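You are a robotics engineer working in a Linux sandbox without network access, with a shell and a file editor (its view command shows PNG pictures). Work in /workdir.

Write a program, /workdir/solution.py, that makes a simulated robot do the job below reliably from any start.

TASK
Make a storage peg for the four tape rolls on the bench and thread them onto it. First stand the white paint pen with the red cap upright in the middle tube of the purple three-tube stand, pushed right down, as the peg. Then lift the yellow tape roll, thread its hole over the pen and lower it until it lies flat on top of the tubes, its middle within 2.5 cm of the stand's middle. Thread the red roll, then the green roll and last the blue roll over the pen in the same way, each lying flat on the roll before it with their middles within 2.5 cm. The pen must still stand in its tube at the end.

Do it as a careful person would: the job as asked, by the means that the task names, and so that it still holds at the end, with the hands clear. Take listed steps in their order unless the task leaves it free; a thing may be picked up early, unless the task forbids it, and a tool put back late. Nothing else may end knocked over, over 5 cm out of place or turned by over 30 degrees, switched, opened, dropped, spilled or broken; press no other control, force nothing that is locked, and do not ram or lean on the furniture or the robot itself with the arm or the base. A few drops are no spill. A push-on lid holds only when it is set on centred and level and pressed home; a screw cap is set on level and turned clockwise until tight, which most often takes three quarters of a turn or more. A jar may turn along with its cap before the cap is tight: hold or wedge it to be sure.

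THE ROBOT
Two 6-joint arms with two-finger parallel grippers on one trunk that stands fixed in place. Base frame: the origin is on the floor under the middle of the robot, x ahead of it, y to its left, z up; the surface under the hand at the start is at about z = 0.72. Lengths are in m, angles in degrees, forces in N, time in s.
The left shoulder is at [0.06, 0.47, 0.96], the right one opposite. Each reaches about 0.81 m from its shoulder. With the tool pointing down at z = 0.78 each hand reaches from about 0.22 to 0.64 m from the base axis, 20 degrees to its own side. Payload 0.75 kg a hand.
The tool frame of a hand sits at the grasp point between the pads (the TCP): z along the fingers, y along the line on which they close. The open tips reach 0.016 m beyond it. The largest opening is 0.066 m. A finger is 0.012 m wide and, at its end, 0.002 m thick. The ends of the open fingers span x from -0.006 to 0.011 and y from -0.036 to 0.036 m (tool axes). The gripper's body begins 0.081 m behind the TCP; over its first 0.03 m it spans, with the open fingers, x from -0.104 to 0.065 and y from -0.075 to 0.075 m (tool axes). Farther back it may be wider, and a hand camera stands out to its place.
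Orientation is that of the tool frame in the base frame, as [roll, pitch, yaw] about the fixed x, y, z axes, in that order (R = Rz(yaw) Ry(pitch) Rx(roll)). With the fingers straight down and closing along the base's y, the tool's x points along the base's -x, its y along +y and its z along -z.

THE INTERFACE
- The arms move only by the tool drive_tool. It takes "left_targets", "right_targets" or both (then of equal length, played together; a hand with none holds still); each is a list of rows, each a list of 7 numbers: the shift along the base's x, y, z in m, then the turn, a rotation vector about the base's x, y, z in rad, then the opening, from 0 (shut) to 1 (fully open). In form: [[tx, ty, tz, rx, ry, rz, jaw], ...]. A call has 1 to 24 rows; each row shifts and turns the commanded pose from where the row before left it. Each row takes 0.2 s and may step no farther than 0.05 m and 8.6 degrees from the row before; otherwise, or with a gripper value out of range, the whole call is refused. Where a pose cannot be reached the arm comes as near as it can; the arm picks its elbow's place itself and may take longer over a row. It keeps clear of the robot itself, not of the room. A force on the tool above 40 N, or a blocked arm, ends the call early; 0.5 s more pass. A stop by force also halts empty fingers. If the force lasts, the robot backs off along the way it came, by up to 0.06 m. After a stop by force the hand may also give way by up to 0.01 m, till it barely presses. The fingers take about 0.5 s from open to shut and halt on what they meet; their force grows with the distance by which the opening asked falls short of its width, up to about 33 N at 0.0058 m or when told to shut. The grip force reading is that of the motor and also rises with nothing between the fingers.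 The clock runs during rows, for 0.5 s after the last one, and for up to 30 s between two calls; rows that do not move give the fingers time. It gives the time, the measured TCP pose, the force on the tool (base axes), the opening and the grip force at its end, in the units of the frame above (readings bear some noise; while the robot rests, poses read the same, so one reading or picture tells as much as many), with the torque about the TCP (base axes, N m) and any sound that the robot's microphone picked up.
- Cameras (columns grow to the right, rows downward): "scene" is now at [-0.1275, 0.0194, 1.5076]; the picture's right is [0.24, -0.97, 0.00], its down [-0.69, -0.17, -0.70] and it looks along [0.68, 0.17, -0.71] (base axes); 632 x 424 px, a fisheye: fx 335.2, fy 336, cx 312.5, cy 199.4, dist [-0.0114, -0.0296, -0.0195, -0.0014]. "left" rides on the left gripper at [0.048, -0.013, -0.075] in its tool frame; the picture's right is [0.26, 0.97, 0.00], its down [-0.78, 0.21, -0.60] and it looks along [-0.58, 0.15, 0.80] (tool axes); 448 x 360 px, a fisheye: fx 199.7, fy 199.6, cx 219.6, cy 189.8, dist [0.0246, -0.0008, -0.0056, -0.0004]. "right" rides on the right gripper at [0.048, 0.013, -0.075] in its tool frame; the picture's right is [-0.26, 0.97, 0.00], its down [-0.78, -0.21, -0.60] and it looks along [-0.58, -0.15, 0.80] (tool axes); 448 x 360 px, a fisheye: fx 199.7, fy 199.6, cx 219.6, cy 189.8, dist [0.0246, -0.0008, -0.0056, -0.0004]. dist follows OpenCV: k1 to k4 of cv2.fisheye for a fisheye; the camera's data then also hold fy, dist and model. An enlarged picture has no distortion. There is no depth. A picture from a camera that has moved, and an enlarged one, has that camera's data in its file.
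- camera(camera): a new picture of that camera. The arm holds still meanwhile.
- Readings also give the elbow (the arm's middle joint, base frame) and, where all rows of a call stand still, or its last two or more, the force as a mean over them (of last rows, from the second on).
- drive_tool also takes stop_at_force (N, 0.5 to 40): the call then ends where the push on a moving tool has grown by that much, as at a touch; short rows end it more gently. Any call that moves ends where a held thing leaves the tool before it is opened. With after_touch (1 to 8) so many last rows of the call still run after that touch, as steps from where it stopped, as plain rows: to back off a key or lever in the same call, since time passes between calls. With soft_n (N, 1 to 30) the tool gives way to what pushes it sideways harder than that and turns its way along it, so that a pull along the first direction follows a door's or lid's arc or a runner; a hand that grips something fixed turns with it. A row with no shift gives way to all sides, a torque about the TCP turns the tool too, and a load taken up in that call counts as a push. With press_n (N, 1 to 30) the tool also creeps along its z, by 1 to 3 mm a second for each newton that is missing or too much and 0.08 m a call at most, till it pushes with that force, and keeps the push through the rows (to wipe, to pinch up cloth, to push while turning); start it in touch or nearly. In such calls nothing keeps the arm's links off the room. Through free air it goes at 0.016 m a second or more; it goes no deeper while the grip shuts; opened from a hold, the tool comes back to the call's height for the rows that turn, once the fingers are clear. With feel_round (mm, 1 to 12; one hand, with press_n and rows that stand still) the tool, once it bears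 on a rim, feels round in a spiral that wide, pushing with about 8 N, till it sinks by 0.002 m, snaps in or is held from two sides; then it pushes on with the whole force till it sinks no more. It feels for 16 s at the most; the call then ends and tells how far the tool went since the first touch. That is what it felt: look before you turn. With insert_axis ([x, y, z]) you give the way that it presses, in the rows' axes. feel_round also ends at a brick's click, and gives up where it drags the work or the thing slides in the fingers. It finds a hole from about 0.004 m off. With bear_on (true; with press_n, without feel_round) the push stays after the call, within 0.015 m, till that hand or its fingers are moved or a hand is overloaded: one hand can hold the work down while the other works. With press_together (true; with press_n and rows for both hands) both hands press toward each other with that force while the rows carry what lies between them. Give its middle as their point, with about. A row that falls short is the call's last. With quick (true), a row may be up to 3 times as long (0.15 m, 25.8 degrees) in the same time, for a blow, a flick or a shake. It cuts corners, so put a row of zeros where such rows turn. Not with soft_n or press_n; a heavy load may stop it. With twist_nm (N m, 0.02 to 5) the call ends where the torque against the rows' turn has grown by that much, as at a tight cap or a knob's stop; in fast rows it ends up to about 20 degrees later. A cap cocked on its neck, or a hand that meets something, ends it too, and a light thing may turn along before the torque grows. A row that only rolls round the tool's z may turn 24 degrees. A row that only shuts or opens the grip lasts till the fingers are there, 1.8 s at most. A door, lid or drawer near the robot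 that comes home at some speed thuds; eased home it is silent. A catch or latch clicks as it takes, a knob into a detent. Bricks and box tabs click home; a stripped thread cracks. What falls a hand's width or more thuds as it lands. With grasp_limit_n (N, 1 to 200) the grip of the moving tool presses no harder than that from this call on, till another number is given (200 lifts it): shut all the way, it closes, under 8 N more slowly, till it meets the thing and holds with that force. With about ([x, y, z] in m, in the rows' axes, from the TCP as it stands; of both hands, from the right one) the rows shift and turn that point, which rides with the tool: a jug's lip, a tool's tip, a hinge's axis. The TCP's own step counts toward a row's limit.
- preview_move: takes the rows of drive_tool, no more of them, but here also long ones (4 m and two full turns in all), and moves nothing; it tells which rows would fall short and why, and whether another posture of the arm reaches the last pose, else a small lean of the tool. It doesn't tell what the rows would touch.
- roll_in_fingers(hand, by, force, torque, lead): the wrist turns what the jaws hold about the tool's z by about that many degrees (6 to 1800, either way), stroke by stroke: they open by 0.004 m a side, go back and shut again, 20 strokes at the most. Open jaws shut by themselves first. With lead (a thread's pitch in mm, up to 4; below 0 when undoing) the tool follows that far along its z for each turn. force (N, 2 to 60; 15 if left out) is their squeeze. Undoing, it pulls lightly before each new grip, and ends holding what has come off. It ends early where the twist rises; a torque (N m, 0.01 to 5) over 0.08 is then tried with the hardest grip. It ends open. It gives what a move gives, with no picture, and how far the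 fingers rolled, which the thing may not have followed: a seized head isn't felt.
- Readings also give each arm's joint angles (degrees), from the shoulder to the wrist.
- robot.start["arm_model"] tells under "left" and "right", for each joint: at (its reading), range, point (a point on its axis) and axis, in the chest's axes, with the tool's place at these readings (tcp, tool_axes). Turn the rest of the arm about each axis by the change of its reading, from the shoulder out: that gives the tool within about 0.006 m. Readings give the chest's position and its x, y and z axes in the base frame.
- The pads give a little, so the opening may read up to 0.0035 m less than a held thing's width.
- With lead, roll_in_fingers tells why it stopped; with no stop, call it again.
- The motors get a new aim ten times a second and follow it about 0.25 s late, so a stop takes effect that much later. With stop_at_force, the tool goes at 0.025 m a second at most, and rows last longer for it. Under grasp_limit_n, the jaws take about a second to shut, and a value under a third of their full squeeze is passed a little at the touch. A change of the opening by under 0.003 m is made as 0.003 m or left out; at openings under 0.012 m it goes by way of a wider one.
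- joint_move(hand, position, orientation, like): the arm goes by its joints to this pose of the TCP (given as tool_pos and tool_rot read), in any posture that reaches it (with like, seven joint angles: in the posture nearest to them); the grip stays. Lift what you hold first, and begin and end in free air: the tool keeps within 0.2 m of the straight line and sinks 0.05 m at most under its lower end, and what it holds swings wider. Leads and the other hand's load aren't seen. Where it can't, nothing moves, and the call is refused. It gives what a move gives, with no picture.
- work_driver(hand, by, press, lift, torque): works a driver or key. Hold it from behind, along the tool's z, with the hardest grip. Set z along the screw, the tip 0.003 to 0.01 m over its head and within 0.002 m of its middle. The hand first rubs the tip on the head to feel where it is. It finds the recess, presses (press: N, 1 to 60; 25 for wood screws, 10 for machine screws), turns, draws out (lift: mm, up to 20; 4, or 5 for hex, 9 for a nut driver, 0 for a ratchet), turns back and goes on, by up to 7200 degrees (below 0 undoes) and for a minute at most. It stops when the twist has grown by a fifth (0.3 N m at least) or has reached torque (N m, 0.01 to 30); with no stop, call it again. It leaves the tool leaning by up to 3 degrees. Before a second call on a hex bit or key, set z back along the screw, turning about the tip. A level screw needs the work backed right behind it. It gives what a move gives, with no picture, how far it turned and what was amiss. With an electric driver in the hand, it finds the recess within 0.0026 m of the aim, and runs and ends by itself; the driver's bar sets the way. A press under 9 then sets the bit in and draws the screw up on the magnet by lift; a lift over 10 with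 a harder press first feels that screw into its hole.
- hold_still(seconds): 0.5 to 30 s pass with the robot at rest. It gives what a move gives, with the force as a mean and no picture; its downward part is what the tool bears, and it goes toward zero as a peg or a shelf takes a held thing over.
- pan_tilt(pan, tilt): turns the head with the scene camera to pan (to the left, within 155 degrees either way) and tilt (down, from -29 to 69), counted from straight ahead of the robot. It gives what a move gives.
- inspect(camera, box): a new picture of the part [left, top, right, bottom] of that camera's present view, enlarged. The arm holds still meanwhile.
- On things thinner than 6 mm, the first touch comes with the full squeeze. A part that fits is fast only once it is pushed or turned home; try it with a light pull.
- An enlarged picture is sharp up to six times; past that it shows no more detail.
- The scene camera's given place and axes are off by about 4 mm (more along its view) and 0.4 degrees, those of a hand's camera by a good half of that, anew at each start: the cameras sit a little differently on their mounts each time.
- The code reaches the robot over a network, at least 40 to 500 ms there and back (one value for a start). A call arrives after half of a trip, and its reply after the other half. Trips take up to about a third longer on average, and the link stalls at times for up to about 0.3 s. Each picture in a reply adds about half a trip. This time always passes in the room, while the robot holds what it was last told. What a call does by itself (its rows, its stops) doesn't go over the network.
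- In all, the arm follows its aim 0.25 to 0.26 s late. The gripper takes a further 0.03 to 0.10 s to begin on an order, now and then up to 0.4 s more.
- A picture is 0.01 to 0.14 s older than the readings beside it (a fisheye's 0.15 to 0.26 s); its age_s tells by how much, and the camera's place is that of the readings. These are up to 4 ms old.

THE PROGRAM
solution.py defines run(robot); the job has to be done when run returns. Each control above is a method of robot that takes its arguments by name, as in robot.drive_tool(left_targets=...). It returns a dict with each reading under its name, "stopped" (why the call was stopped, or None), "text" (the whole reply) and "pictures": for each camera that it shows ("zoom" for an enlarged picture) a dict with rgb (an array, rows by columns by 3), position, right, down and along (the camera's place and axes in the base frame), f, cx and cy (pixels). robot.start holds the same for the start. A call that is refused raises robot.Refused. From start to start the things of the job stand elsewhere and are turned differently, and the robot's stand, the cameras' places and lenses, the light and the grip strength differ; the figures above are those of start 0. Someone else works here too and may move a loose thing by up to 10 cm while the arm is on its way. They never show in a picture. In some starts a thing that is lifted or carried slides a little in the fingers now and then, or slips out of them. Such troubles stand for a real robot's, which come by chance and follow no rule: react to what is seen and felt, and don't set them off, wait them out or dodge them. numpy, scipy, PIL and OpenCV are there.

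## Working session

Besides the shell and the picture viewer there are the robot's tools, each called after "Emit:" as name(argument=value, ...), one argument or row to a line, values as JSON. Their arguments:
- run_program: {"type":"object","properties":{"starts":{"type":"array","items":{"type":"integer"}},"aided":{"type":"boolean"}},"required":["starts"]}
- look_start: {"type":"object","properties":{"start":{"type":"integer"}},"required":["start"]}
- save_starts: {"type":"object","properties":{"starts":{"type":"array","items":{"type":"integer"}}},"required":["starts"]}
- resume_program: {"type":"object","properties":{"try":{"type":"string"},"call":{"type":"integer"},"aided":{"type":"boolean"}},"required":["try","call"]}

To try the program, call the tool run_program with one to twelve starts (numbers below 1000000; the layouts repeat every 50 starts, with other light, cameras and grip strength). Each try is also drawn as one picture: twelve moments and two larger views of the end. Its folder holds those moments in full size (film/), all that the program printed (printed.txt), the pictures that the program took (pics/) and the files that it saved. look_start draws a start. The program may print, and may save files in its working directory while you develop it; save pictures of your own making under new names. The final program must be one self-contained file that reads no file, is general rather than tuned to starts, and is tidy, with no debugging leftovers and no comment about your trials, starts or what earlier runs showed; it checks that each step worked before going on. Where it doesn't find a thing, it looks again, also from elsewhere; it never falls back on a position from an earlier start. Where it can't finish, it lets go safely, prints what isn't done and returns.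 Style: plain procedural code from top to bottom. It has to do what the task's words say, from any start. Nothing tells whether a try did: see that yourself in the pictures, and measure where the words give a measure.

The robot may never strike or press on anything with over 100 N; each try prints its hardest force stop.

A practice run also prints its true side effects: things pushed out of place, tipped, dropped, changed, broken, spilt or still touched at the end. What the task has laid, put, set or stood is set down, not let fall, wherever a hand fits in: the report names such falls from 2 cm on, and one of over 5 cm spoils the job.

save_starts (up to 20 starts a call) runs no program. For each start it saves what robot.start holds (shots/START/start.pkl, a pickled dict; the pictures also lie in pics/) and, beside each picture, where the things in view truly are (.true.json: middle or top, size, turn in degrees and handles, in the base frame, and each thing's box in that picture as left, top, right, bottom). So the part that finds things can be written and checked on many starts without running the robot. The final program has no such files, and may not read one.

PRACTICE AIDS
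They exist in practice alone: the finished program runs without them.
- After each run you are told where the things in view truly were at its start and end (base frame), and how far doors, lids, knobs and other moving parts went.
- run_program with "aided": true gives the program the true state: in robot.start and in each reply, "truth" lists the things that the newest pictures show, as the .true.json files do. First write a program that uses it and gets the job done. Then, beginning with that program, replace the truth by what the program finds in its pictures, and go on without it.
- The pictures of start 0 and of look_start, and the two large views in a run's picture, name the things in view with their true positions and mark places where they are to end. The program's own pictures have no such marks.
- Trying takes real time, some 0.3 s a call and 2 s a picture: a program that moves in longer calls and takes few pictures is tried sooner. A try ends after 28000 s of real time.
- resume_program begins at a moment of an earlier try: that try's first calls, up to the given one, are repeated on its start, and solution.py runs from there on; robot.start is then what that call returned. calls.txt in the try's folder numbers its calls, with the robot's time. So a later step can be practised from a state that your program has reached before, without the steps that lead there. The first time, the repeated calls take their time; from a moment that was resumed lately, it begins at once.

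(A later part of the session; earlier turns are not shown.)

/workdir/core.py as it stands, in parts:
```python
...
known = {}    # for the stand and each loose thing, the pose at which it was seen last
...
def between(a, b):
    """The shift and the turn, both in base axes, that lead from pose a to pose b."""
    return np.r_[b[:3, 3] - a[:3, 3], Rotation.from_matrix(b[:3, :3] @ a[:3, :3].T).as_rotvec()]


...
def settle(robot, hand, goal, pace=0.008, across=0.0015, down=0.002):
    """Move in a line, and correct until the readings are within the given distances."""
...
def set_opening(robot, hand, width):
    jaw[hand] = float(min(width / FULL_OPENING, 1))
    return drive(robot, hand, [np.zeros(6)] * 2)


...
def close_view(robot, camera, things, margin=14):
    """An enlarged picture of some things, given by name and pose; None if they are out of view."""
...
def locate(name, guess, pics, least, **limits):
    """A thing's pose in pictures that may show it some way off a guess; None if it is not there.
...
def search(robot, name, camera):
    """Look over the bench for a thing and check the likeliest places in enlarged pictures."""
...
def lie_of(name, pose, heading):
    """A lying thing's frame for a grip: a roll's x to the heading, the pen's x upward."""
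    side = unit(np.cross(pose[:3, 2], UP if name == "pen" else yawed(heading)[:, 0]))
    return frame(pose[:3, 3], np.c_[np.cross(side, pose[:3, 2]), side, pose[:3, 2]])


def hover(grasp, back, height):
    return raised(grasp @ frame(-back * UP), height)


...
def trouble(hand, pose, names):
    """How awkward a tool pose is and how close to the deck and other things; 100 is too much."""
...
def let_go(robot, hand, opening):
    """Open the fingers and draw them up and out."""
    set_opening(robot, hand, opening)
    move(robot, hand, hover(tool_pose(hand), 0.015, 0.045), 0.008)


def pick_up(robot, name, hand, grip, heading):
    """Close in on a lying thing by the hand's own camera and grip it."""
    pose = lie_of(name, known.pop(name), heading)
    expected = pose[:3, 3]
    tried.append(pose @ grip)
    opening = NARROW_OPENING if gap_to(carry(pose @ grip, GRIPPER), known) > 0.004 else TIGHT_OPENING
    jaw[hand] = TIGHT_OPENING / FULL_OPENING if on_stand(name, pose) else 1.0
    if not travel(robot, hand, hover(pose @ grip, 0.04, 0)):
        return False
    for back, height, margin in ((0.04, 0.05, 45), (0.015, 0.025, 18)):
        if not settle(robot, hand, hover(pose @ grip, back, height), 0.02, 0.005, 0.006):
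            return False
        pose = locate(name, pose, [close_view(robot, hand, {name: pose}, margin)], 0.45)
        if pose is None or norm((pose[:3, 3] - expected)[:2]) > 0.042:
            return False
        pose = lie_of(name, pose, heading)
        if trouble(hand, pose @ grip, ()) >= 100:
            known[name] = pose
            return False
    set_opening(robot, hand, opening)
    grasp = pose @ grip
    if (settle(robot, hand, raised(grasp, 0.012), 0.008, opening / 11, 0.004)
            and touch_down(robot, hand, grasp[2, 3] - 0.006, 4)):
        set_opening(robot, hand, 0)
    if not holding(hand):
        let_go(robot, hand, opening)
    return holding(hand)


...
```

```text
............................................................................................................................................................................................................................................................................................................
............................................................................................................................................................................................................................................................................................................
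............................................................................................................................................................................................................................................................................................................
............................................................................................................................................................................................................................................................................................................
............................................................................................................................................................................................................................................................................................................
............................................................................................................................................................................................................................................................................................................
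EVENTS ['pen', 'yellow', 'red', 'green', 'blue'] ['rej-pen#9', 'rej-pen#10', 'rej-pen#11', 'lay_down(right)#37', 'shift_over(pen)#37'] real 534 cpu 21

start 1: the program ran to its end; ended at 311 s after 199 calls; force stops 0; side effects: none; picture: runs/022_start1/film.png
truly, at the start (base frame, m): paint pen middle [0.309, 0.08, 0.728], turned -90.0 degrees; paint pen stand middle well top [0.439, 0.066, 0.728], turned 90.0 degrees; tape roll middle [0.332, 0.235, 0.73], turned 163.0 degrees; assembly bench top [0.66, 0.05, 0.72], turned 0.0 degrees; tape roll middle [0.317, -0.01, 0.73], turned -81.0 degrees; tape roll middle [0.427, 0.459, 0.73], turned -174.0 degrees; masking tape middle [0.45, -0.15, 0.726], turned 0.0 degrees; paint pot cap middle [0.625, 0.325, 0.772], turned -92.0 degrees; printed vase middle [0.601, 0.471, 0.765], turned 20.0 degrees; paint pen cap middle [0.255, 0.08, 0.728], turned -90.0 degrees; paint pot middle [0.625, 0.325, 0.747], turned -92.0 degrees; paint pot cap middle [0.68, 0.35, 0.772], turned -95.0 degrees; paint pen stand middle [0.439, 0.066, 0.744], turned 90.0 degrees; paint pot cap middle [0.675, 0.295, 0.772], turned -88.0 degrees; printed vase middle [0.602, 0.58, 0.765], turned 0.0 degrees; printed mount middle [0.56, 0.215, 0.729], turned -88.0 degrees
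truly, at the end (base frame, m): paint pen middle [0.44, 0.065, 0.789], turned 1.0 degrees; paint pen stand middle well top [0.439, 0.066, 0.728], turned 90.0 degrees; tape roll middle [0.442, 0.07, 0.778], turned 160.0 degrees; assembly bench top [0.66, 0.05, 0.72], turned 0.0 degrees; tape roll middle [0.443, 0.067, 0.798], turned -133.0 degrees; tape roll middle [0.444, 0.062, 0.818], turned 168.0 degrees; masking tape middle [0.438, 0.067, 0.834], turned 94.0 degrees; sponge middle [0.39, -0.68, 0.736]; printed vase middle [0.601, 0.471, 0.765], turned 20.0 degrees; game turret middle [0.49, 0.7, 0.748], turned -95.0 degrees; paint pen middle [0.49, -0.661, 0.728], turned 0.0 degrees; printed vase middle [0.602, 0.58, 0.765], turned 0.0 degrees; game turret middle [0.43, 0.76, 0.748], turned -88.0 degrees; test cube middle [0.58, -0.57, 0.73], turned -88.0 degrees; leather key tag middle [0.58, -0.38, 0.722], turned -88.0 degrees; paint pot cap middle [0.625, 0.325, 0.772], turned -92.0 degrees
.7 719.3] ax[-0.4  0.2 57.3] d[-0.2 -0.   0.3 -0.  -0.  -0. ]
 [198] locate stand sup 0.97 [433.8  62.2 720.6] ax[ 1.2  0.8 57.3] d[-3.4 -1.5  1.4 -0.7  1.6 -1.7]
   #199 t310.8 l n12 p[0.3285, 0.4778, 0.9775] q[-4, -21, 0, 128, 4, 64, -21] F[13.8, 0.0, 0.5] w0.0659
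MEASURE [197, 198] blue sup 0.94 off [-0.8  1.4  0.2] ax [0.6 0.3] dguess [-0.8  1.4  0.2] tilt 0 ERR [0.2 0.4 0.2]
MEASURE [197, 198] cap sup 0.98 off [-0.1 -0.5 -0.5] ax [-0.2 -0.1] dguess [0.  0.4 0.4] TRUE [ 1. -1. 61.] tilt 0 ERR [-1.5  0.3 53.5]
<check [np.True_, True]
<put_in_place None
The pen stands in the middle tube with the four rolls round it.
............................................................................................................................................................................................................................................................................................................
............................................................................................................................................................................................................................................................................................................
............................................................................................................................................................................................................................................................................................................
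............................................................................................................................................................................................................................................................................................................
............................................................................................................................................................................................................................................................................................................
............................................................................................................................................................................................................................................................................................................
EVENTS ['pen', 'yellow', 'red', 'green', 'blue'] [] real 464 cpu 17

start 3: the program ran to its end; ended at 340 s after 253 calls; force stops 0; side effects: none; picture: runs/022_start3/film.png
truly, at the start (base frame, m): paint pen middle [0.309, 0.03, 0.728], turned -90.0 degrees; paint pen stand middle well top [0.478, 0.106, 0.728], turned 90.0 degrees; tape roll middle [0.308, 0.263, 0.73], turned -177.0 degrees; assembly bench top [0.66, 0.0, 0.72], turned 0.0 degrees; tape roll middle [0.338, -0.111, 0.73], turned 87.0 degrees; tape roll middle [0.541, 0.285, 0.73], turned -92.0 degrees; masking tape middle [0.45, -0.2, 0.726], turned 0.0 degrees; paint pen stand middle [0.478, 0.106, 0.744], turned 90.0 degrees; paint pot cap middle [0.625, 0.275, 0.772], turned -92.0 degrees; paint pen cap middle [0.255, 0.03, 0.728], turned -90.0 degrees; printed mount middle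 [0.56, 0.165, 0.729], turned -88.0 degrees; paint pot middle [0.625, 0.275, 0.747], turned -92.0 degrees; printed vase middle [0.601, 0.421, 0.765], turned 20.0 degrees; paint pot cap middle [0.675, 0.245, 0.772], turned -88.0 degrees; idler wheel middle [0.562, -0.05, 0.729], turned -88.0 degrees; ball bearing middle [0.555, -0.135, 0.723], turned -92.0 degrees
truly, at the end (base frame, m): paint pen middle [0.479, 0.105, 0.789], turned 13.0 degrees; paint pen stand middle well top [0.477, 0.107, 0.728], turned 90.0 degrees; tape roll middle [0.483, 0.105, 0.778], turned -141.0 degrees; assembly bench top [0.66, 0.0, 0.72], turned 0.0 degrees; tape roll middle [0.483, 0.11, 0.798], turned 44.0 degrees; tape roll middle [0.481, 0.112, 0.818], turned 167.0 degrees; masking tape middle [0.477, 0.11, 0.834], turned 63.0 degrees; game turret middle [0.49, 0.65, 0.748], turned -95.0 degrees; game turret middle [0.43, 0.71, 0.748], turned -88.0 degrees; printed vase middle [0.602, 0.53, 0.765], turned 0.0 degrees; printed vase middle [0.601, 0.421, 0.765], turned 20.0 degrees; brass eyelet middle [0.55, -0.515, 0.722], turned -88.0 degrees; sponge middle [0.39, -0.73, 0.736]; brass eyelet middle [0.575, -0.495, 0.722], turned -95.0 degrees; leather key tag middle [0.58, -0.43, 0.722], turned -88.0 degrees; brass eyelet middle [0.58, -0.535, 0.722], turned -92.0 degrees
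truly, parts that move: insert press power switch turns from 0 (shut) to 24 (open) degrees: -0 at the start, -0 to -0 on the way, -0 at the end; insert press ram slides from 0 (shut) to 58 (open) mm: -0 at the start, -0 to -0 on the way, -0 at the end; bench scale tare button slides from 0 (shut) to 3 (open) mm: -0 at the start, -0 to -0 on the way, -0 at the end
.2 57.3] d[-0.3 -0.1  0.2 -0.  -0.  -0.1]
 [252] locate stand sup 0.92 [466.  116.  700.9] ax[-2.7 -4.8 57. ] d[ -6.7   4.  -16.2   4.8  -2.2  -6.8]
   #253 t339.6 l n11 p[0.3286, 0.48, 0.981] q[-4, -21, 0, 127, 3, 65, -21] F[13.0, -0.6, 1.2] w0.0661
MEASURE [251, 252] blue sup 0.89 off [0.1 3.  0.1] ax [ 0.7 -0.2] dguess [0.1 3.  0.1] tilt 0 ERR [0.1 0.  0.1]
MEASURE [251, 252] cap sup 0.97 off [ 1.6 -1.  -0.2] ax [-0.4 -0.6] dguess [1.1 1.  0.5] TRUE [ 2. -2. 61.] tilt 0 ERR [-1.2 -0.2 53.8]
<check [np.True_, True]
<put_in_place None
The pen stands in the middle tube with the four rolls round it.
............................................................................................................................................................................................................................................................................................................
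............................................................................................................................................................................................................................................................................................................
............................................................................................................................................................................................................................................................................................................
............................................................................................................................................................................................................................................................................................................
............................................................................................................................................................................................................................................................................................................
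............................................................................................................................................................................................................................................................................................................
EVENTS ['pen', 'yellow', 'red', 'green', 'blue'] ['pick_up(yellow)#54'] real 535 cpu 22

start 33: the program ran to its end; ended at 362 s after 199 calls; force stops 0; side effects: none; picture: runs/022_start33/film.png
truly, at the start (base frame, m): paint pen middle [0.309, 0.08, 0.728], turned -90.0 degrees; paint pen stand middle well top [0.441, 0.135, 0.728], turned 90.0 degrees; tape roll middle [0.343, 0.241, 0.73], turned 95.0 degrees; assembly bench top [0.66, 0.05, 0.72], turned 0.0 degrees; tape roll middle [0.333, -0.067, 0.73], turned 7.0 degrees; tape roll middle [0.396, 0.441, 0.73], turned -3.0 degrees; masking tape middle [0.45, -0.15, 0.726], turned 0.0 degrees; paint pen cap middle [0.255, 0.08, 0.728], turned -90.0 degrees; paint pen stand middle [0.441, 0.135, 0.744], turned 90.0 degrees; paint pot cap middle [0.625, 0.325, 0.772], turned -92.0 degrees; printed vase middle [0.601, 0.471, 0.765], turned 20.0 degrees; paint pot middle [0.625, 0.325, 0.747], turned -92.0 degrees; printed mount middle [0.56, 0.215, 0.729], turned -88.0 degrees; idler wheel middle [0.562, 0.0, 0.729], turned -88.0 degrees; paint pot cap middle [0.68, 0.35, 0.772], turned -95.0 degrees; paint pot cap middle [0.675, 0.295, 0.772], turned -88.0 degrees
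truly, at the end (base frame, m): paint pen middle [0.442, 0.134, 0.789], turned 16.0 degrees; paint pen stand middle well top [0.441, 0.135, 0.728], turned 90.0 degrees; tape roll middle [0.445, 0.137, 0.778], turned 102.0 degrees; assembly bench top [0.66, 0.05, 0.72], turned 0.0 degrees; tape roll middle [0.444, 0.136, 0.798], turned -43.0 degrees; tape roll middle [0.444, 0.133, 0.818], turned -10.0 degrees; masking tape middle [0.44, 0.134, 0.834], turned 60.0 degrees; sponge middle [0.39, -0.68, 0.736]; printed vase middle [0.601, 0.471, 0.765], turned 20.0 degrees; game turret middle [0.49, 0.7, 0.748], turned -95.0 degrees; paint pen middle [0.49, -0.661, 0.728], turned 0.0 degrees; printed vase middle [0.602, 0.58, 0.765], turned 0.0 degrees; game turret middle [0.43, 0.76, 0.748], turned -88.0 degrees; test cube middle [0.58, -0.57, 0.73], turned -88.0 degrees; paint pen cap middle [0.442, 0.134, 0.843], turned 16.0 degrees; leather key tag middle [0.58, -0.38, 0.722], turned -88.0 degrees
truly, parts that move: insert press power switch turns from 0 (shut) to 24 (open) degrees: -0 at the start, -0 to -0 on the way, -0 at the end
4.7] ax[-0.5  0.  57.3] d[-0.3 -0.1  0.4 -0.  -0.  -0.1]
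 [198] locate stand sup 0.97 [441.2 131.1 718.9] ax[ 0.   0.2 57.3] d[-6.  -0.2  4.3 -0.2  0.6  0.7]
   #199 t362.1 l n11 p[0.3294, 0.4797, 0.9817] q[-4, -21, 0, 127, 4, 65, -22] F[12.6, 0.6, 0.8] w0.066
MEASURE [197, 198] blue sup 0.96 off [-1.  -0.4  0.2] ax [0.2 0.3] dguess [-1.  -0.4  0.2] tilt 0 ERR [-0.   0.6  0.2]
MEASURE [197, 198] cap sup 0.98 off [ 1.2 -0.4 -0.5] ax [-1.  -0.3] dguess [1.8 0.5 0.5] TRUE [  1.  -1. 115.] tilt 0 ERR [-1.8 -0.1 -0.5]
<check [np.True_, True]
<put_in_place None
The pen stands in the middle tube with the four rolls round it.
............................................................................................................................................................................................................................................................................................................
............................................................................................................................................................................................................................................................................................................
............................................................................................................................................................................................................................................................................................................
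............................................................................................................................................................................................................................................................................................................
............................................................................................................................................................................................................................................................................................................
............................................................................................................................................................................................................................................................................................................
EVENTS ['pen', 'yellow', 'red', 'green', 'blue'] [] real 476 cpu 17
```

```bash
cd /workdir; cat pl.sh; for s in 23 20 29 3; do echo ==== $s; grep -n -B14 "<pick_up False" runs/022_start$s/printed.txt | cut -c1-200; done
```

```text
#!/bin/bash
# pl.sh run from to : log lines between two call numbers, without the stand fits
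awk -v a=$2 -v b=$3 '{ if (match($0,/^   #[0-9]+/)) n=substr($0,5,RLENGTH-4)+0; if (n>=a && n<=b) print }' runs/$1/printed.txt | grep -v 'locate stand\|^>find\|^<find' | cut -c1-${4:-190}
==== 23
132->pick_up ['red', 'left', np.int64(-20)] call 92
133-   #93 t117.2 l n19 p[0.3855, -0.052, 0.9118] q[68, 38, 0, 72, -48, 47, 75] F[-7.3, 18.0, 1.0] w0.0655
134-   #94 t118.8 l n5 p[0.3843, -0.0611, 0.8219] q[68, 48, 0, 74, -56, 39, 88] F[-2.1, 3.8, 5.3] w0.0655
135- [95] locate red sup 0.99 [411.7 -87.1 720.7] ax[ 2.4  0.2 57.3] d[ 13.7  16.3 -10.6  -0.    2.7  -3.1]
136-   #96 t120.3 l n4 p[0.414, -0.0441, 0.7649] q[64, 54, 0, 72, -57, 34, 88] F[-8.3, 15.7, 7.1] w0.0655
137- [97] locate red sup 0.96 [ 405.1 -122.9  724.7] ax[ 2.3  0.1 57.3] d[ -6.5 -35.8   4.    0.1  -0.1   0.3]
138-   #98 t122.1 l n2 p[0.4143, -0.0453, 0.7652] q[64, 54, 0, 72, -57, 34, 88] F[-8.2, 15.6, 7.0] w0.0336
139-   #99 t123.8 l n6 p[0.4184, -0.0857, 0.7436] q[65, 64, 0, 55, -49, 39, 79] F[-9.5, 24.0, 7.1] w0.0336
140-   #100 t125.4 l n5 p[0.4188, -0.0871, 0.7359] q[66, 66, 0, 53, -50, 39, 80] F[-9.2, 19.6, 12.9] w0.0331 press
141-   #101 t127.0 l n5 p[0.4189, -0.0879, 0.7359] q[66, 66, 0, 53, -50, 39, 80] F[-10.9, 22.3, 13.4] w0.033 press
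142-   #102 t127.8 l n1 p[0.419, -0.0876, 0.7359] q[66, 66, 0, 53, -49, 39, 79] F[9.2, -18.5, -7.5] w0.0336
143-   #103 t128.9 l n2 p[0.4169, -0.0884, 0.7358] q[66, 66, 0, 53, -49, 39, 80] F[8.6, -20.6, -8.4] w0.0
144-   #104 t130.1 l n2 p[0.4188, -0.0863, 0.7358] q[66, 66, 0, 54, -50, 39, 80] F[8.1, -17.1, -7.3] w0.034
145-   #105 t132.2 l n8 p[0.4079, -0.0817, 0.7827] q[66, 58, 0, 59, -47, 42, 77] F[10.5, -22.2, -10.3] w0.034
146:<pick_up False
147-   #106 t137.8 l n24 p[0.385, 0.4421, 0.988] q[5, -12, 0, 118, 0, 62, -10] F[13.5, -2.5, -0.6] w0.034
148-   #107 t138.8 l n2 p[0.335, 0.4712, 0.9979] q[-4, -21, 0, 124, 6, 68, -20] F[13.3, -0.4, 1.4] w0.034
149->find ['stand'] call 107
150- [109] locate stand sup 0.98 [514.4 111.8 723.8] ax[-0.5  0.2 57.3] d[-7.5 -7.6  3.8 -0.2 -0.5  0.1]
151-<find True
152->find ['red'] call 109
153- [111] locate red sup 1.00 [ 370.3 -176.   731.9] ax[-0.2  0.3 57.3] d[-2.5 -0.8  1.9 -0.3 -0.2 -0.9]
154-<find True
155-GRIP red left z [0.77, 0.0, -0.64] x [-0.64, 0.0, -0.77] heading -50 cost 6.5
156->pick_up ['red', 'left', np.int64(-50)] call 111
157-   #112 t144.7 l n21 p[0.3751, -0.1205, 0.9086] q[66, 41, 0, 70, -33, 24, 40] F[-7.3, 17.8, 3.4] w0.066
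158-   #113 t146.3 l n5 p[0.3782, -0.1283, 0.8183] q[65, 51, 0, 70, -51, 15, 61] F[-5.2, 12.2, 7.1] w0.066
159- [114] locate red sup 1.00 [ 387.2 -165.   722.4] ax[ 2.6  0.3 57.2] d[16.8 11.  -9.5  0.   2.9  1.8]
160:<pick_up False
==== 20
128->put_in_place ['red'] call 91
129->find ['stand'] call 91
130- [93] locate stand sup 0.99 [505.6 -99.1 719.6] ax[-0.4  0.3 57.3] d[-3.9  0.4 -0.4 -0.3 -0.4 -0.2]
131-<find True
132->find ['red'] call 93
133- [95] locate red sup 1.00 [ 373.3 -188.8  728.1] ax[-0.3  0.1 57.3] d[-2.  -1.3 -1.9 -0.1 -0.3 -1.3]
134-<find True
135-GRIP red right z [0.71, 0.0, -0.71] x [-0.71, 0.0, -0.71] heading -30 cost 2.7
136->pick_up ['red', 'right', np.int64(-30)] call 95
137-   #96 t120.7 r n18 p[0.3297, -0.2116, 0.9208] q[66, 13, 0, 114, -50, 70, 121] F[-4.8, -11.3, 0.7] w0.066
138-   #97 t122.5 r n6 p[0.3284, -0.2057, 0.8192] q[67, 27, 0, 117, -56, 59, 137] F[1.6, 4.5, 5.7] w0.066
139- [98] locate red sup 1.00 [ 369.5 -178.8  726.2] ax[ 1.8  1.9 57.2] d[-3.8 10.  -1.8 -1.8  2.  -4.5]
140-   #99 t124.0 r n3 p[0.3432, -0.2063, 0.7733] q[64, 35, 0, 114, -58, 55, 137] F[-6.6, -10.8, 6.1] w0.066
141- [100] locate red sup 0.93 [ 388.3 -121.2  727.3] ax[ 1.9  1.8 57.2] d[18.9 57.7  1.1 -0.1 -0.  -4.9]
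142:<pick_up False
==== 29
109-<check [np.True_, np.True_]
110-<put_in_place None
111->put_in_place ['yellow'] call 86
112->find ['stand'] call 86
113- [88] locate stand sup 0.92 [382.   68.4 728.1] ax[-0.5 -0.2 57.3] d[-8.  -3.7  8.1  0.2 -0.5  0. ]
114-<find True
115->find ['yellow'] call 88
116- [90] locate yellow sup 0.91 [274.3 238.8 735.4] ax[-0.5 -0.3 57.3] d[-4.8 -5.5  5.4  0.3 -0.5 -2.2]
117-<find True
118-GRIP yellow left z [0.71, 0.0, -0.71] x [-0.71, 0.0, -0.71] heading -90 cost 4.3
119->pick_up ['yellow', 'left', np.int64(-90)] call 90
120-   #91 t142.0 l n13 p[0.3119, 0.269, 0.9239] q[13, -5, 0, 137, 59, 54, -116] F[1.7, 1.2, 6.6] w0.066
121-   #92 t143.8 l n5 p[0.3101, 0.2653, 0.8271] q[14, 13, 0, 141, 78, 44, -144] F[2.6, 1.1, 5.7] w0.066
122- [93] locate yellow sup 1.00 [274.  232.8 732.2] ax[-0.2  0.8 57.3] d[-0.3 -6.  -3.2 -1.1  0.2 -0.4]
123:<pick_up False
==== 3
62-<check [np.True_, np.True_]
63-<put_in_place None
64->put_in_place ['yellow'] call 47
65->find ['stand'] call 47
66- [49] locate stand sup 0.92 [473.5 111.1 717. ] ax[ 0.1 -0.2 57.3] d[-1.1 -5.8 -3.   0.2  0.1  0.1]
67-<find True
68->find ['yellow'] call 49
69- [51] locate yellow sup 0.99 [303.7 268.1 727.2] ax[ 0.2 -0.2 57.3] d[-0.  -3.4 -2.8  0.2  0.2 -2.4]
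70-<find True
71-GRIP yellow left z [0.71, 0.0, -0.71] x [-0.71, 0.0, -0.71] heading -90 cost 3.9
72->pick_up ['yellow', 'left', np.int64(-90)] call 51
73-   #52 t68.5 l n13 p[0.3417, 0.297, 0.924] q[6, 0, 0, 131, 56, 59, -118] F[1.9, 0.7, 6.6] w0.0661
74-   #53 t70.4 l n6 p[0.341, 0.2949, 0.8174] q[7, 18, 0, 135, 70, 48, -143] F[0.0, 0.7, 5.8] w0.0661
75- [54] locate yellow sup 0.99 [290.8 264.4 719.5] ax[-1.4 -2.4 57.2] d[-12.9  -3.6  -7.7   2.1  -1.6   1.9]
76:<pick_up False
```

```bash
cd /workdir; cat > t18.py <<'E'
import re,glob,numpy as np
rows=[]
for f in sorted(glob.glob('runs/02[12]_start*/printed.txt')+glob.glob('runs/015_start*/printed.txt')):
    L=open(f).read().split('\n'); inp=False
    for l in L:
        if l.startswith('>pick_up'): inp=True; ds=[]; nm=l.split("'")[1]
        elif l.startswith('<pick_up'):
            inp=False; rows.append((f.split('/')[1],nm,l.split()[1],ds))
        elif inp and 'locate' in l:
            m=re.search(r' d\[(.*?)\]',l)
            if m: ds.append(np.round(np.linalg.norm(np.array(m.group(1).split(),float)[:2]),1))
d2=np.array([r[3][1] for r in rows if len(r[3])>1]); print(np.percentile(d2,[50,75,90,95,99]))
d1=np.array([r[3][0] for r in rows if len(r[3])>0]); print(np.percentile(d1,[50,75,90,95,99]))
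for r in rows:
    if r[2]!='True' or (len(r[3])>1 and r[3][1]>4): print(r)
print(len(rows))
E
python3 t18.py; ./pl.sh 022_start23 114 142
```

```text
[ 2.1    3.1    4.73  10.335 35.414]
[13.    17.5   22.36  24.15  29.734]
('015_start10', 'red', 'True', [np.float64(31.8), np.float64(4.1)])
('015_start11', 'pen', 'True', [np.float64(14.5), np.float64(4.2)])
('015_start11', 'red', 'False', [np.float64(21.2), np.float64(19.9)])
('015_start23', 'red', 'True', [np.float64(17.4), np.float64(5.6)])
('015_start6', 'yellow', 'True', [np.float64(14.4), np.float64(4.6)])
('015_start6', 'green', 'False', [np.float64(22.7), np.float64(30.6)])
('015_start6', 'green', 'False', [np.float64(22.2)])
('015_start6', 'green', 'False', [np.float64(23.7)])
('015_start6', 'green', 'True', [np.float64(21.9), np.float64(4.7)])
('021_start11', 'pen', 'True', [np.float64(13.9), np.float64(4.3)])
('021_start26', 'green', 'False', [np.float64(6.5), np.float64(21.4)])
('021_start39', 'yellow', 'True', [np.float64(13.7), np.float64(4.3)])
('021_start39', 'green', 'True', [np.float64(15.1), np.float64(4.8)])
('021_start39', 'blue', 'True', [np.float64(27.8), np.float64(10.2)])
('021_start6', 'yellow', 'True', [np.float64(10.2), np.float64(4.5)])
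('022_start20', 'yellow', 'True', [np.float64(29.8), np.float64(11.1)])
('022_start20', 'red', 'False', [np.float64(10.7), np.float64(60.7)])
('022_start23', 'pen', 'True', [np.float64(24.2), np.float64(5.1)])
('022_start23', 'red', 'False', [np.float64(21.3), np.float64(36.4)])
('022_start23', 'red', 'False', [np.float64(20.1)])
('022_start23', 'red', 'True', [np.float64(14.3), np.float64(5.9)])
('022_start23', 'red', 'True', [np.float64(22.4), np.float64(6.2)])
('022_start29', 'yellow', 'False', [np.float64(6.0)])
('022_start3', 'yellow', 'False', [np.float64(13.4)])
123
   #115 t151.8 l n24 p[0.4174, 0.4172, 0.9783] q[9, -8, 0, 116, -1, 55, -10] F[14.4, -3.4, -0.5] w0.066
   #116 t153.0 l n3 p[0.336, 0.4722, 0.9922] q[-3, -21, 0, 125, 4, 66, -20] F[12.9, -0.2, 1.5] w0.066
>plan_shift ['red', np.float64(0.30500000000000005), np.float64(17.57407193527329)] call 118
<plan_shift ['right', '[  6.3 -37.5  10.8] ax[ 19.6   0.  -53.8]', np.int64(-10), '[365. -90. 730.] ax[ 0.   0.  57.3]']
>shift_over ['red', 'right', np.int64(-10)] call 118
GRIP red right z [0.34, 0.0, -0.94] x [-0.94, 0.0, -0.34] heading -10 cost 2.2
>pick_up ['red', 'right', np.int64(-10)] call 118
   #119 t162.5 r n11 p[0.3752, -0.2022, 0.9192] q[48, 11, 0, 106, -19, 57, 68] F[-9.4, -9.3, -0.1] w0.066
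   #120 t164.0 r n5 p[0.3744, -0.2028, 0.8234] q[48, 21, 0, 113, -24, 40, 75] F[1.3, 1.9, 6.0] w0.066
 [121] locate red sup 0.96 [ 372.8 -165.   727.4] ax[-2.5 -0.3 57.2] d[-14.3   0.1   5.    0.6  -5.1  -3.4]
   #122 t165.4 r n3 p[0.3675, -0.2028, 0.7763] q[50, 26, 0, 118, -40, 30, 94] F[1.8, 1.5, 6.6] w0.066
 [123] locate red sup 0.92 [ 367.5 -162.5  728.8] ax[-2.1 -0.9 57.3] d[-5.4  2.4  1.4  0.6  0.4 -0.5]
   #124 t166.7 r n2 p[0.3665, -0.2022, 0.7744] q[50, 26, 0, 118, -40, 30, 94] F[2.9, 3.4, 3.8] w0.034
   #125 t167.9 r n3 p[0.3686, -0.2009, 0.7537] q[50, 30, 0, 117, -44, 27, 100] F[-6.6, -7.9, 7.4] w0.034
   #126 t169.5 r n5 p[0.3684, -0.2006, 0.7438] q[50, 32, 0, 117, -46, 26, 102] F[-5.8, -7.7, 7.7] w0.034 press
   #127 t171.0 r n5 p[0.3685, -0.1998, 0.7379] q[50, 32, 0, 117, -48, 26, 104] F[-9.3, -8.9, 18.0] w0.0325 press
   #128 t172.6 r n5 p[0.3686, -0.1999, 0.738] q[50, 32, 0, 117, -48, 26, 103] F[-9.0, -9.5, 11.8] w0.0329 press
   #129 t173.4 r n1 p[0.3681, -0.2009, 0.7383] q[50, 32, 0, 117, -48, 26, 103] F[10.3, 11.0, -6.8] w0.0343
   #130 t174.6 r n2 p[0.3663, -0.2012, 0.738] q[50, 32, 0, 117, -47, 26, 103] F[5.3, 5.2, -0.3] w0.0093
<pick_up True
>lay_down ['right', 0.92] call 130
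   #131 t178.7 r n18 p[0.3745, -0.1288, 0.9206] q[54, 18, 0, 96, -19, 57, 64] F[-7.7, -13.1, -2.2] w0.0093
   #132 t181.6 r n11 p[0.3703, -0.1276, 0.7545] q[55, 36, 0, 104, -31, 33, 80] F[2.3, 2.5, 5.6] w0.0093
   #133 t183.2 r n5 p[0.3693, -0.1289, 0.7409] q[55, 37, 0, 104, -33, 31, 82] F[-0.9, -0.6, 6.0] w0.0093 press
   #134 t184.8 r n5 p[0.3701, -0.1282, 0.7378] q[55, 38, 0, 104, -34, 30, 83] F[-6.6, -9.3, 13.7] w0.0092 press
   #135 t186.3 r n5 p[0.3702, -0.128, 0.7378] q[55, 38, 0, 104, -34, 30, 83] F[-2.4, -5.2, 10.1] w0.0092 press
   #136 t187.1 r n1 p[0.3678, -0.13, 0.7379] q[55, 38, 0, 104, -33, 30, 82] F[8.4, 11.3, -3.3] w0.0092
   #137 t188.3 r n2 p[0.3683, -0.1362, 0.7382] q[54, 37, 0, 105, -33, 31, 82] F[3.4, 0.5, 1.4] w0.0327
   #138 t190.4 r n8 p[0.358, -0.1334, 0.7849] q[56, 30, 0, 105, -27, 38, 76] F[5.7, 5.8, -9.7] w0.0342
<lay_down None
<shift_over None
   #139 t194.6 r n18 p[0.3363, -0.4712, 0.9901] q[-4, -20, 0, 124, 6, 66, -21] F[13.3, 0.3, 0.3] w0.0342
 [143] locate red sup 1.00 [ 367.  -102.5  731.6] ax[-0.2  0.3 57.3] d[-3.4 -1.3  1.6 -0.3 -0.3 -4.2]
GRIP red left z [0.71, 0.0, -0.71] x [-0.71, 0.0, -0.71] heading -20 cost 3.1
>pick_up ['red', 'left', np.int64(-20)] call 143
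```

View /workdir/runs/022_start23/film.png

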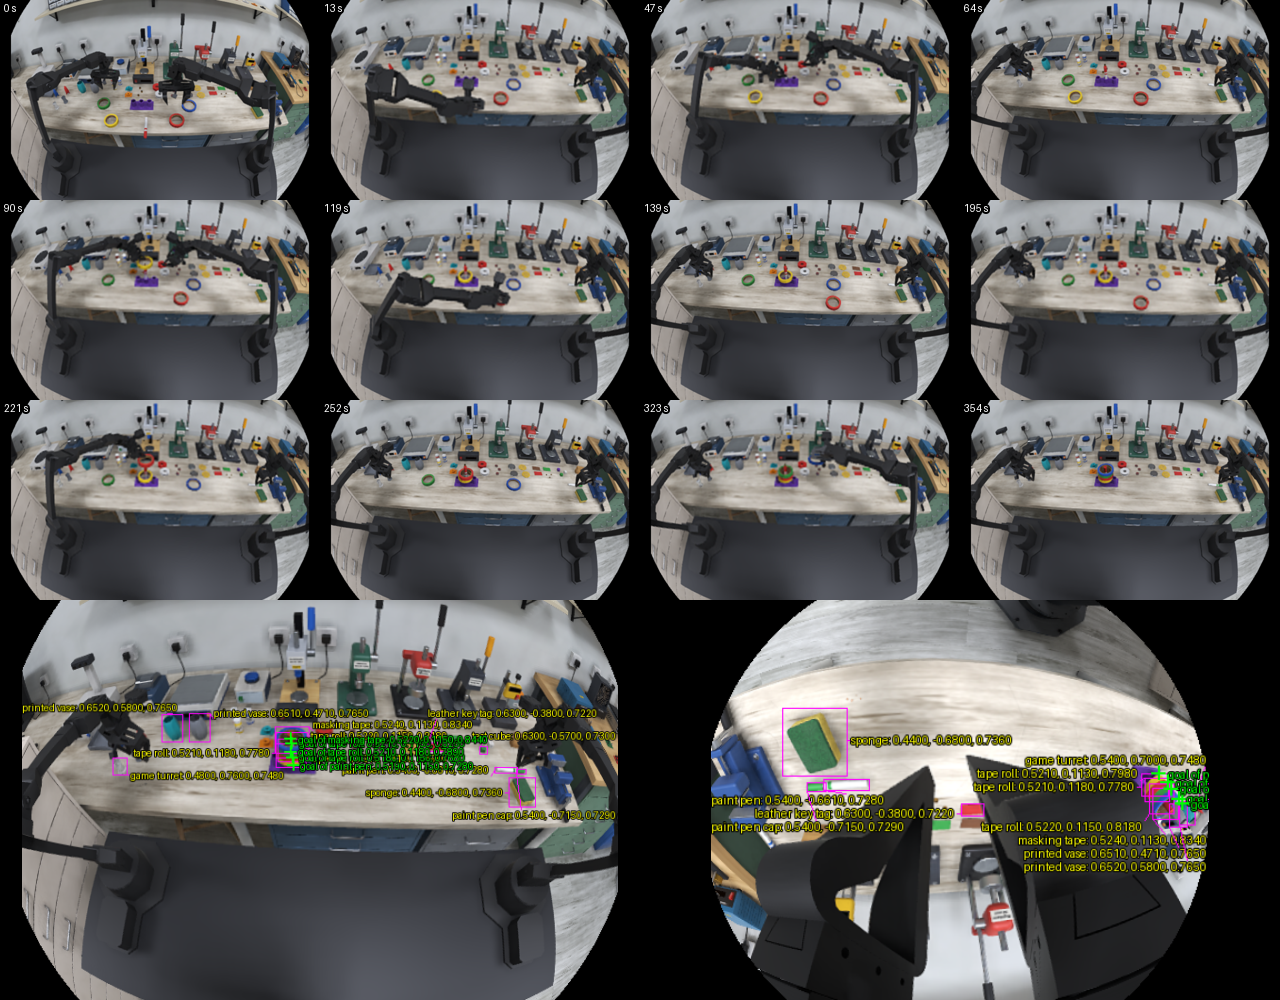

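```bash
cd /workdir; python3 - <<'E'
s=open('core.py').read()
old=s[s.index("    for back, height, margin in ((0.04, 0.05, 45), (0.015, 0.025, 18)):"):s.index("    set_opening(robot, hand, opening)\n    grasp = pose @ grip")]
new='''    for look in range(4):
        back, height, margin = (0.015, 0.025, 18) if look else (0.04, 0.05, 45)
        if not settle(robot, hand, hover(pose @ grip, back, height), 0.02, 0.005, 0.006):
            return False
        seen = locate(name, pose, [close_view(robot, hand, {name: pose}, margin)], 0.45)
        if seen is None or norm((seen[:3, 3] - expected)[:2]) > 0.042:
            return False
        change, pose = norm(between(pose, seen)[:2]), lie_of(name, seen, heading)
        if trouble(hand, pose @ grip, ()) >= 100:
            known[name] = pose
            return False
        if look and change < 0.008:
            break
    else:
        return False
'''
s=s.replace(old,new)
s=s.replace('"""Close in on a lying thing by the hand\'s own camera and grip it."""','"""Close in on a lying thing by the hand\'s own camera until two looks agree, and grip it."""')
open('core.py','w').write(s)
E
sed -n '/^def pick_up/,/^def lay_down/p' core.py
cat > force.py <<'E'

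# practice only: pretend once that green and once that the pen did not sit well, to exercise the second pick
_check2=check; _once={'green':2,'yellow':2}
def check(robot,name,hand):
    r=_check2(robot,name,hand)
    if _once.get(name,0)>0:
        _once[name]-=1
        return False,r[1]
    return r
E
cat core.py dbg.py force.py > solution.py; python3 -c "import solution"
```

```text
def pick_up(robot, name, hand, grip, heading):
    """Close in on a lying thing by the hand's own camera until two looks agree, and grip it."""
    pose = lie_of(name, known.pop(name), heading)
    expected = pose[:3, 3]
    tried.append(pose @ grip)
    opening = NARROW_OPENING if gap_to(carry(pose @ grip, GRIPPER), known) > 0.004 else TIGHT_OPENING
    jaw[hand] = TIGHT_OPENING / FULL_OPENING if on_stand(name, pose) else 1.0
    if not travel(robot, hand, hover(pose @ grip, 0.04, 0)):
        return False
    for look in range(4):
        back, height, margin = (0.015, 0.025, 18) if look else (0.04, 0.05, 45)
        if not settle(robot, hand, hover(pose @ grip, back, height), 0.02, 0.005, 0.006):
            return False
        seen = locate(name, pose, [close_view(robot, hand, {name: pose}, margin)], 0.45)
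        if seen is None or norm((seen[:3, 3] - expected)[:2]) > 0.042:
            return False
        change, pose = norm(between(pose, seen)[:2]), lie_of(name, seen, heading)
        if trouble(hand, pose @ grip, ()) >= 100:
            known[name] = pose
            return False
        if look and change < 0.008:
            break
    else:
        return False
    set_opening(robot, hand, opening)
    grasp = pose @ grip
    if (settle(robot, hand, raised(grasp, 0.012), 0.008, opening / 11, 0.004)
            and touch_down(robot, hand, grasp[2, 3] - 0.006, 4)):
        set_opening(robot, hand, 0)
    if not holding(hand):
        let_go(robot, hand, opening)
    return holding(hand)


def lay_down(robot, hand, goal, height):
```

Emit:
run_program(
  starts=[51,62,74],
  aided=true,
)

```text
start 51: the program ran to its end; ended at 472 s after 321 calls; force stops 0; side effects: none; picture: runs/023_start51/film.png
truly, at the start (base frame, m): paint pen middle [0.309, 0.08, 0.728], turned -90.0 degrees; paint pen stand middle well top [0.439, 0.066, 0.728], turned 90.0 degrees; tape roll middle [0.332, 0.235, 0.73], turned 163.0 degrees; assembly bench top [0.66, 0.05, 0.72], turned 0.0 degrees; tape roll middle [0.317, -0.01, 0.73], turned -81.0 degrees; tape roll middle [0.427, 0.459, 0.73], turned -174.0 degrees; masking tape middle [0.45, -0.15, 0.726], turned 0.0 degrees; paint pen stand middle [0.439, 0.066, 0.744], turned 90.0 degrees; paint pen cap middle [0.255, 0.08, 0.728], turned -90.0 degrees; paint pot cap middle [0.625, 0.325, 0.772], turned -92.0 degrees; printed vase middle [0.601, 0.471, 0.765], turned 20.0 degrees; printed mount middle [0.56, 0.215, 0.729], turned -88.0 degrees; ball bearing middle [0.555, -0.085, 0.723],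 turned -92.0 degrees; paint pot middle [0.625, 0.325, 0.747], turned -92.0 degrees; idler wheel middle [0.562, 0.0, 0.729], turned -88.0 degrees; paint pot cap middle [0.68, 0.35, 0.772], turned -95.0 degrees
truly, at the end (base frame, m): paint pen middle [0.437, 0.061, 0.789], turned 0.0 degrees; paint pen stand middle well top [0.437, 0.062, 0.728], turned 91.0 degrees; tape roll middle [0.438, 0.065, 0.778], turned 100.0 degrees; assembly bench top [0.66, 0.05, 0.72], turned 0.0 degrees; tape roll middle [0.458, 0.069, 0.798], turned -99.0 degrees; tape roll middle [0.439, 0.066, 0.818], turned 105.0 degrees; masking tape middle [0.439, 0.064, 0.834], turned 80.0 degrees; sponge middle [0.39, -0.68, 0.736]; printed vase middle [0.601, 0.471, 0.765], turned 20.0 degrees; paint pen middle [0.49, -0.661, 0.728], turned 0.0 degrees; game turret middle [0.49, 0.7, 0.748], turned -95.0 degrees; printed vase middle [0.602, 0.58, 0.765], turned 0.0 degrees; game turret middle [0.43, 0.76, 0.748], turned -88.0 degrees; test cube middle [0.58, -0.57, 0.73], turned -88.0 degrees; leather key tag middle [0.58, -0.38, 0.722], turned -88.0 degrees; paint pen cap middle [0.49, -0.715, 0.729], turned 0.0 degrees
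truly, parts that move: insert press power switch turns from 0 (shut) to 24 (open) degrees: -0 at the start, -0 to -0 on the way, -0 at the end
0. -0.  0.]
 [320] locate stand sup 0.95 [435.6  52.5 721. ] ax[ 1.1  0.9 57.3] d[-10.7  -8.3   5.2  -0.8   1.4  -1.8]
   #321 t472.1 l n12 p[0.3303, 0.4803, 0.9795] q[-5, -20, 0, 127, 4, 65, -22] F[13.7, 0.5, 0.3] w0.0659
MEASURE [319, 320] blue sup 0.96 off [ 2.4  1.4 -0. ] ax [0.3 0.1] dguess [ 2.4  1.4 -0. ] tilt 0 ERR [ 0.4 -0.6 -0. ]
MEASURE [319, 320] cap sup 0.98 off [ 0.8 -1.1 -0.9] ax [-0.8  0.2] dguess [ 1.  -0.1  0.2] TRUE [ 0. -1. 61.] tilt 0 ERR [-0.8  0.2 53.1]
<check [np.True_, True]
<put_in_place None
The pen stands in the middle tube with the four rolls round it.
............................................................................................................................................................................................................................................................................................................
............................................................................................................................................................................................................................................................................................................
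............................................................................................................................................................................................................................................................................................................
............................................................................................................................................................................................................................................................................................................
............................................................................................................................................................................................................................................................................................................
............................................................................................................................................................................................................................................................................................................
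EVENTS ['pen', 'yellow', 'red', 'green', 'blue'] ['rej-yellow#58', 'pick_up(yellow)#58'] real 1016 cpu 25

start 62: the program ran to its end; ended at 390 s after 313 calls; force stops 0; side effects: none; picture: runs/023_start62/film.png
truly, at the start (base frame, m): paint pen middle [0.359, 0.03, 0.728], turned -90.0 degrees; paint pen stand middle well top [0.515, 0.018, 0.728], turned 90.0 degrees; tape roll middle [0.359, 0.271, 0.73], turned 164.0 degrees; assembly bench top [0.71, 0.0, 0.72], turned 0.0 degrees; tape roll middle [0.384, -0.141, 0.73], turned -3.0 degrees; tape roll middle [0.483, 0.386, 0.73], turned -16.0 degrees; masking tape middle [0.498, -0.308, 0.726], turned 5.0 degrees; paint pen cap middle [0.305, 0.03, 0.728], turned -90.0 degrees; paint pen stand middle [0.515, 0.018, 0.744], turned 90.0 degrees; printed mount middle [0.61, 0.165, 0.729], turned -88.0 degrees; ball bearing middle [0.605, -0.135, 0.723], turned -92.0 degrees; idler wheel middle [0.612, -0.05, 0.729], turned -88.0 degrees; badge back middle [0.612, -0.25, 0.723], turned -88.0 degrees; ball bearing middle [0.645, -0.15, 0.723], turned -88.0 degrees
truly, at the end (base frame, m): paint pen stand middle well top [0.512, 0.009, 0.728], turned 90.0 degrees; tape roll middle [0.514, 0.0, 0.758], turned 115.0 degrees; assembly bench top [0.71, 0.0, 0.72], turned 0.0 degrees; tape roll middle [0.507, 0.034, 0.778], turned 72.0 degrees; tape roll middle [0.519, 0.02, 0.798], turned -85.0 degrees; masking tape middle [0.498, -0.308, 0.726], turned 5.0 degrees; game turret middle [0.54, 0.65, 0.748], turned -95.0 degrees; game turret middle [0.48, 0.71, 0.748], turned -88.0 degrees; sponge middle [0.44, -0.73, 0.736]; printed vase middle [0.652, 0.53, 0.765], turned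 0.0 degrees; printed vase middle [0.651, 0.421, 0.765], turned 20.0 degrees; leather key tag middle [0.63, -0.43, 0.722], turned -88.0 degrees; paint pen middle [0.54, -0.711, 0.728], turned 0.0 degrees; badge front middle [0.612, -0.335, 0.723], turned -88.0 degrees; test cube middle [0.63, -0.62, 0.73], turned -88.0 degrees; toy rocket middle [0.63, 0.67, 0.757], turned -95.0 degrees
truly, parts that move: insert press power switch turns from 0 (shut) to 24 (open) degrees: -0 at the start, -0 to -0 on the way, -0 at the end
 locate green sup 0.07 REJECTED [ 700.1 -496.4  729.4] ax[ 0.2 -1.  57.3] d[-0.9 -0.4 -0.6  1.   0.2  1.1]
 [313] locate green sup 0.05 REJECTED [ 570.5 -755.8  731.1] ax[ 0.9 -0.2 57.3] d[-2.3 -3.1  1.1  0.2  0.9  2.9]
<find False
<put_in_place it was not found
Stopped at the green roll: it was not found.
Not done: green, blue
............................................................................................................................................................................................................................................................................................................
............................................................................................................................................................................................................................................................................................................
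............................................................................................................................................................................................................................................................................................................
............................................................................................................................................................................................................................................................................................................
............................................................................................................................................................................................................................................................................................................
............................................................................................................................................................................................................................................................................................................
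EVENTS ['pen', 'yellow', 'red'] ['rej-red#141', 'pick_up(red)#141', 'check(green)#274', 'check(green)#278', 'rej-green#282', 'rej-green#283', 'rej-green#284', 'rej-green#287', 'rej-green#291', 'rej-green#295', 'rej-green#299', 'rej-green#303', 'rej-green#304', 'rej-green#305', 'rej-green#311', 'rej-green#312', 'rej-green#313', 'find(green)#313'] real 901 cpu 24

start 74: the program ran to its end; ended at 419 s after 317 calls; force stops 0; side effects: none; picture: runs/023_start74/film.png
truly, at the start (base frame, m): paint pen middle [0.359, -0.02, 0.728], turned -90.0 degrees; paint pen stand middle well top [0.518, 0.019, 0.728], turned 90.0 degrees; tape roll middle [0.38, 0.162, 0.73], turned -84.0 degrees; assembly bench top [0.71, -0.05, 0.72], turned 0.0 degrees; tape roll middle [0.435, -0.165, 0.73], turned -4.0 degrees; tape roll middle [0.51, 0.306, 0.73], turned -112.0 degrees; masking tape middle [0.441, -0.307, 0.726], turned 89.0 degrees; paint pen cap middle [0.305, -0.02, 0.728], turned -90.0 degrees; paint pen stand middle [0.518, 0.019, 0.744], turned 90.0 degrees; idler wheel middle [0.612, -0.1, 0.729], turned -88.0 degrees; ball bearing middle [0.605, -0.185, 0.723], turned -92.0 degrees; printed mount middle [0.61, 0.115, 0.729], turned -88.0 degrees; ball bearing middle [0.645, -0.2, 0.723], turned -88.0 degrees; badge back middle [0.612, -0.3, 0.723], turned -88.0 degrees; paint pot cap middle [0.675, 0.225, 0.772], turned -92.0 degrees; idler wheel middle [0.68, -0.08, 0.729], turned -95.0 degrees
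truly, at the end (base frame, m): paint pen middle [0.519, 0.013, 0.789], turned 168.0 degrees; paint pen stand middle well top [0.517, 0.014, 0.728], turned 90.0 degrees; tape roll middle [0.524, 0.016, 0.778], turned 164.0 degrees; assembly bench top [0.71, -0.05, 0.72], turned 0.0 degrees; tape roll middle [0.521, 0.014, 0.798], turned 80.0 degrees; tape roll middle [0.516, 0.018, 0.818], turned -157.0 degrees; masking tape middle [0.519, 0.013, 0.834], turned 78.0 degrees; game turret middle [0.48, 0.66, 0.748], turned -88.0 degrees; game turret middle [0.54, 0.6, 0.748], turned -95.0 degrees; printed vase middle [0.652, 0.48, 0.765], turned 0.0 degrees; brass eyelet middle [0.6, -0.565, 0.722], turned -88.0 degrees; badge front middle [0.612, -0.385, 0.723], turned -88.0 degrees; leather key tag middle [0.63, -0.48, 0.722], turned -88.0 degrees; printed vase middle [0.651, 0.371, 0.765], turned 20.0 degrees; toy rocket middle [0.63, 0.62, 0.757], turned -95.0 degrees; sponge middle [0.44, -0.78, 0.736]
truly, parts that move: insert press power switch turns from 0 (shut) to 24 (open) degrees: -0 at the start, -0 to -0 on the way, -0 at the end; insert press ram slides from 0 (shut) to 58 (open) mm: -0 at the start, -0 to -0 on the way, -0 at the end; arbor press ram slides from 0 (shut) to 50 (open) mm: -0 at the start, -0 to -0 on the way, -0 at the end
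k ['blue', 'left'] call 314
 [315] locate stand sup 0.99 [512.   12.4 719.4] ax[-0.3 -0.1 57.3] d[-0.1 -0.1  0.1 -0.  -0.  -0. ]
 [316] locate stand sup 0.98 [511.7  11.  719.6] ax[ 1.3  0.1 57.3] d[-0.3 -1.4  0.2 -0.1  1.6 -1.6]
   #317 t418.6 l n10 p[0.3301, 0.4792, 0.9857] q[-4, -21, 0, 126, 4, 65, -22] F[12.7, 0.8, 1.9] w0.0659
MEASURE [315, 316] blue sup 0.97 off [ 2.  -0.7  0.1] ax [ 0.3 -0.2] dguess [ 2.  -0.7  0.1]
MEASURE [315, 316] cap sup 1.00 off [ 1.9 -1.  -0.9] ax [-0.5 -0.1] dguess [ 1.3 -0.  -0.1]
<check [np.True_, True]
<put_in_place None
The pen stands in the middle tube with the four rolls round it.
............................................................................................................................................................................................................................................................................................................
............................................................................................................................................................................................................................................................................................................
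............................................................................................................................................................................................................................................................................................................
............................................................................................................................................................................................................................................................................................................
............................................................................................................................................................................................................................................................................................................
............................................................................................................................................................................................................................................................................................................
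EVENTS ['pen', 'yellow', 'red', 'green', 'blue'] [] real 912 cpu 25
```

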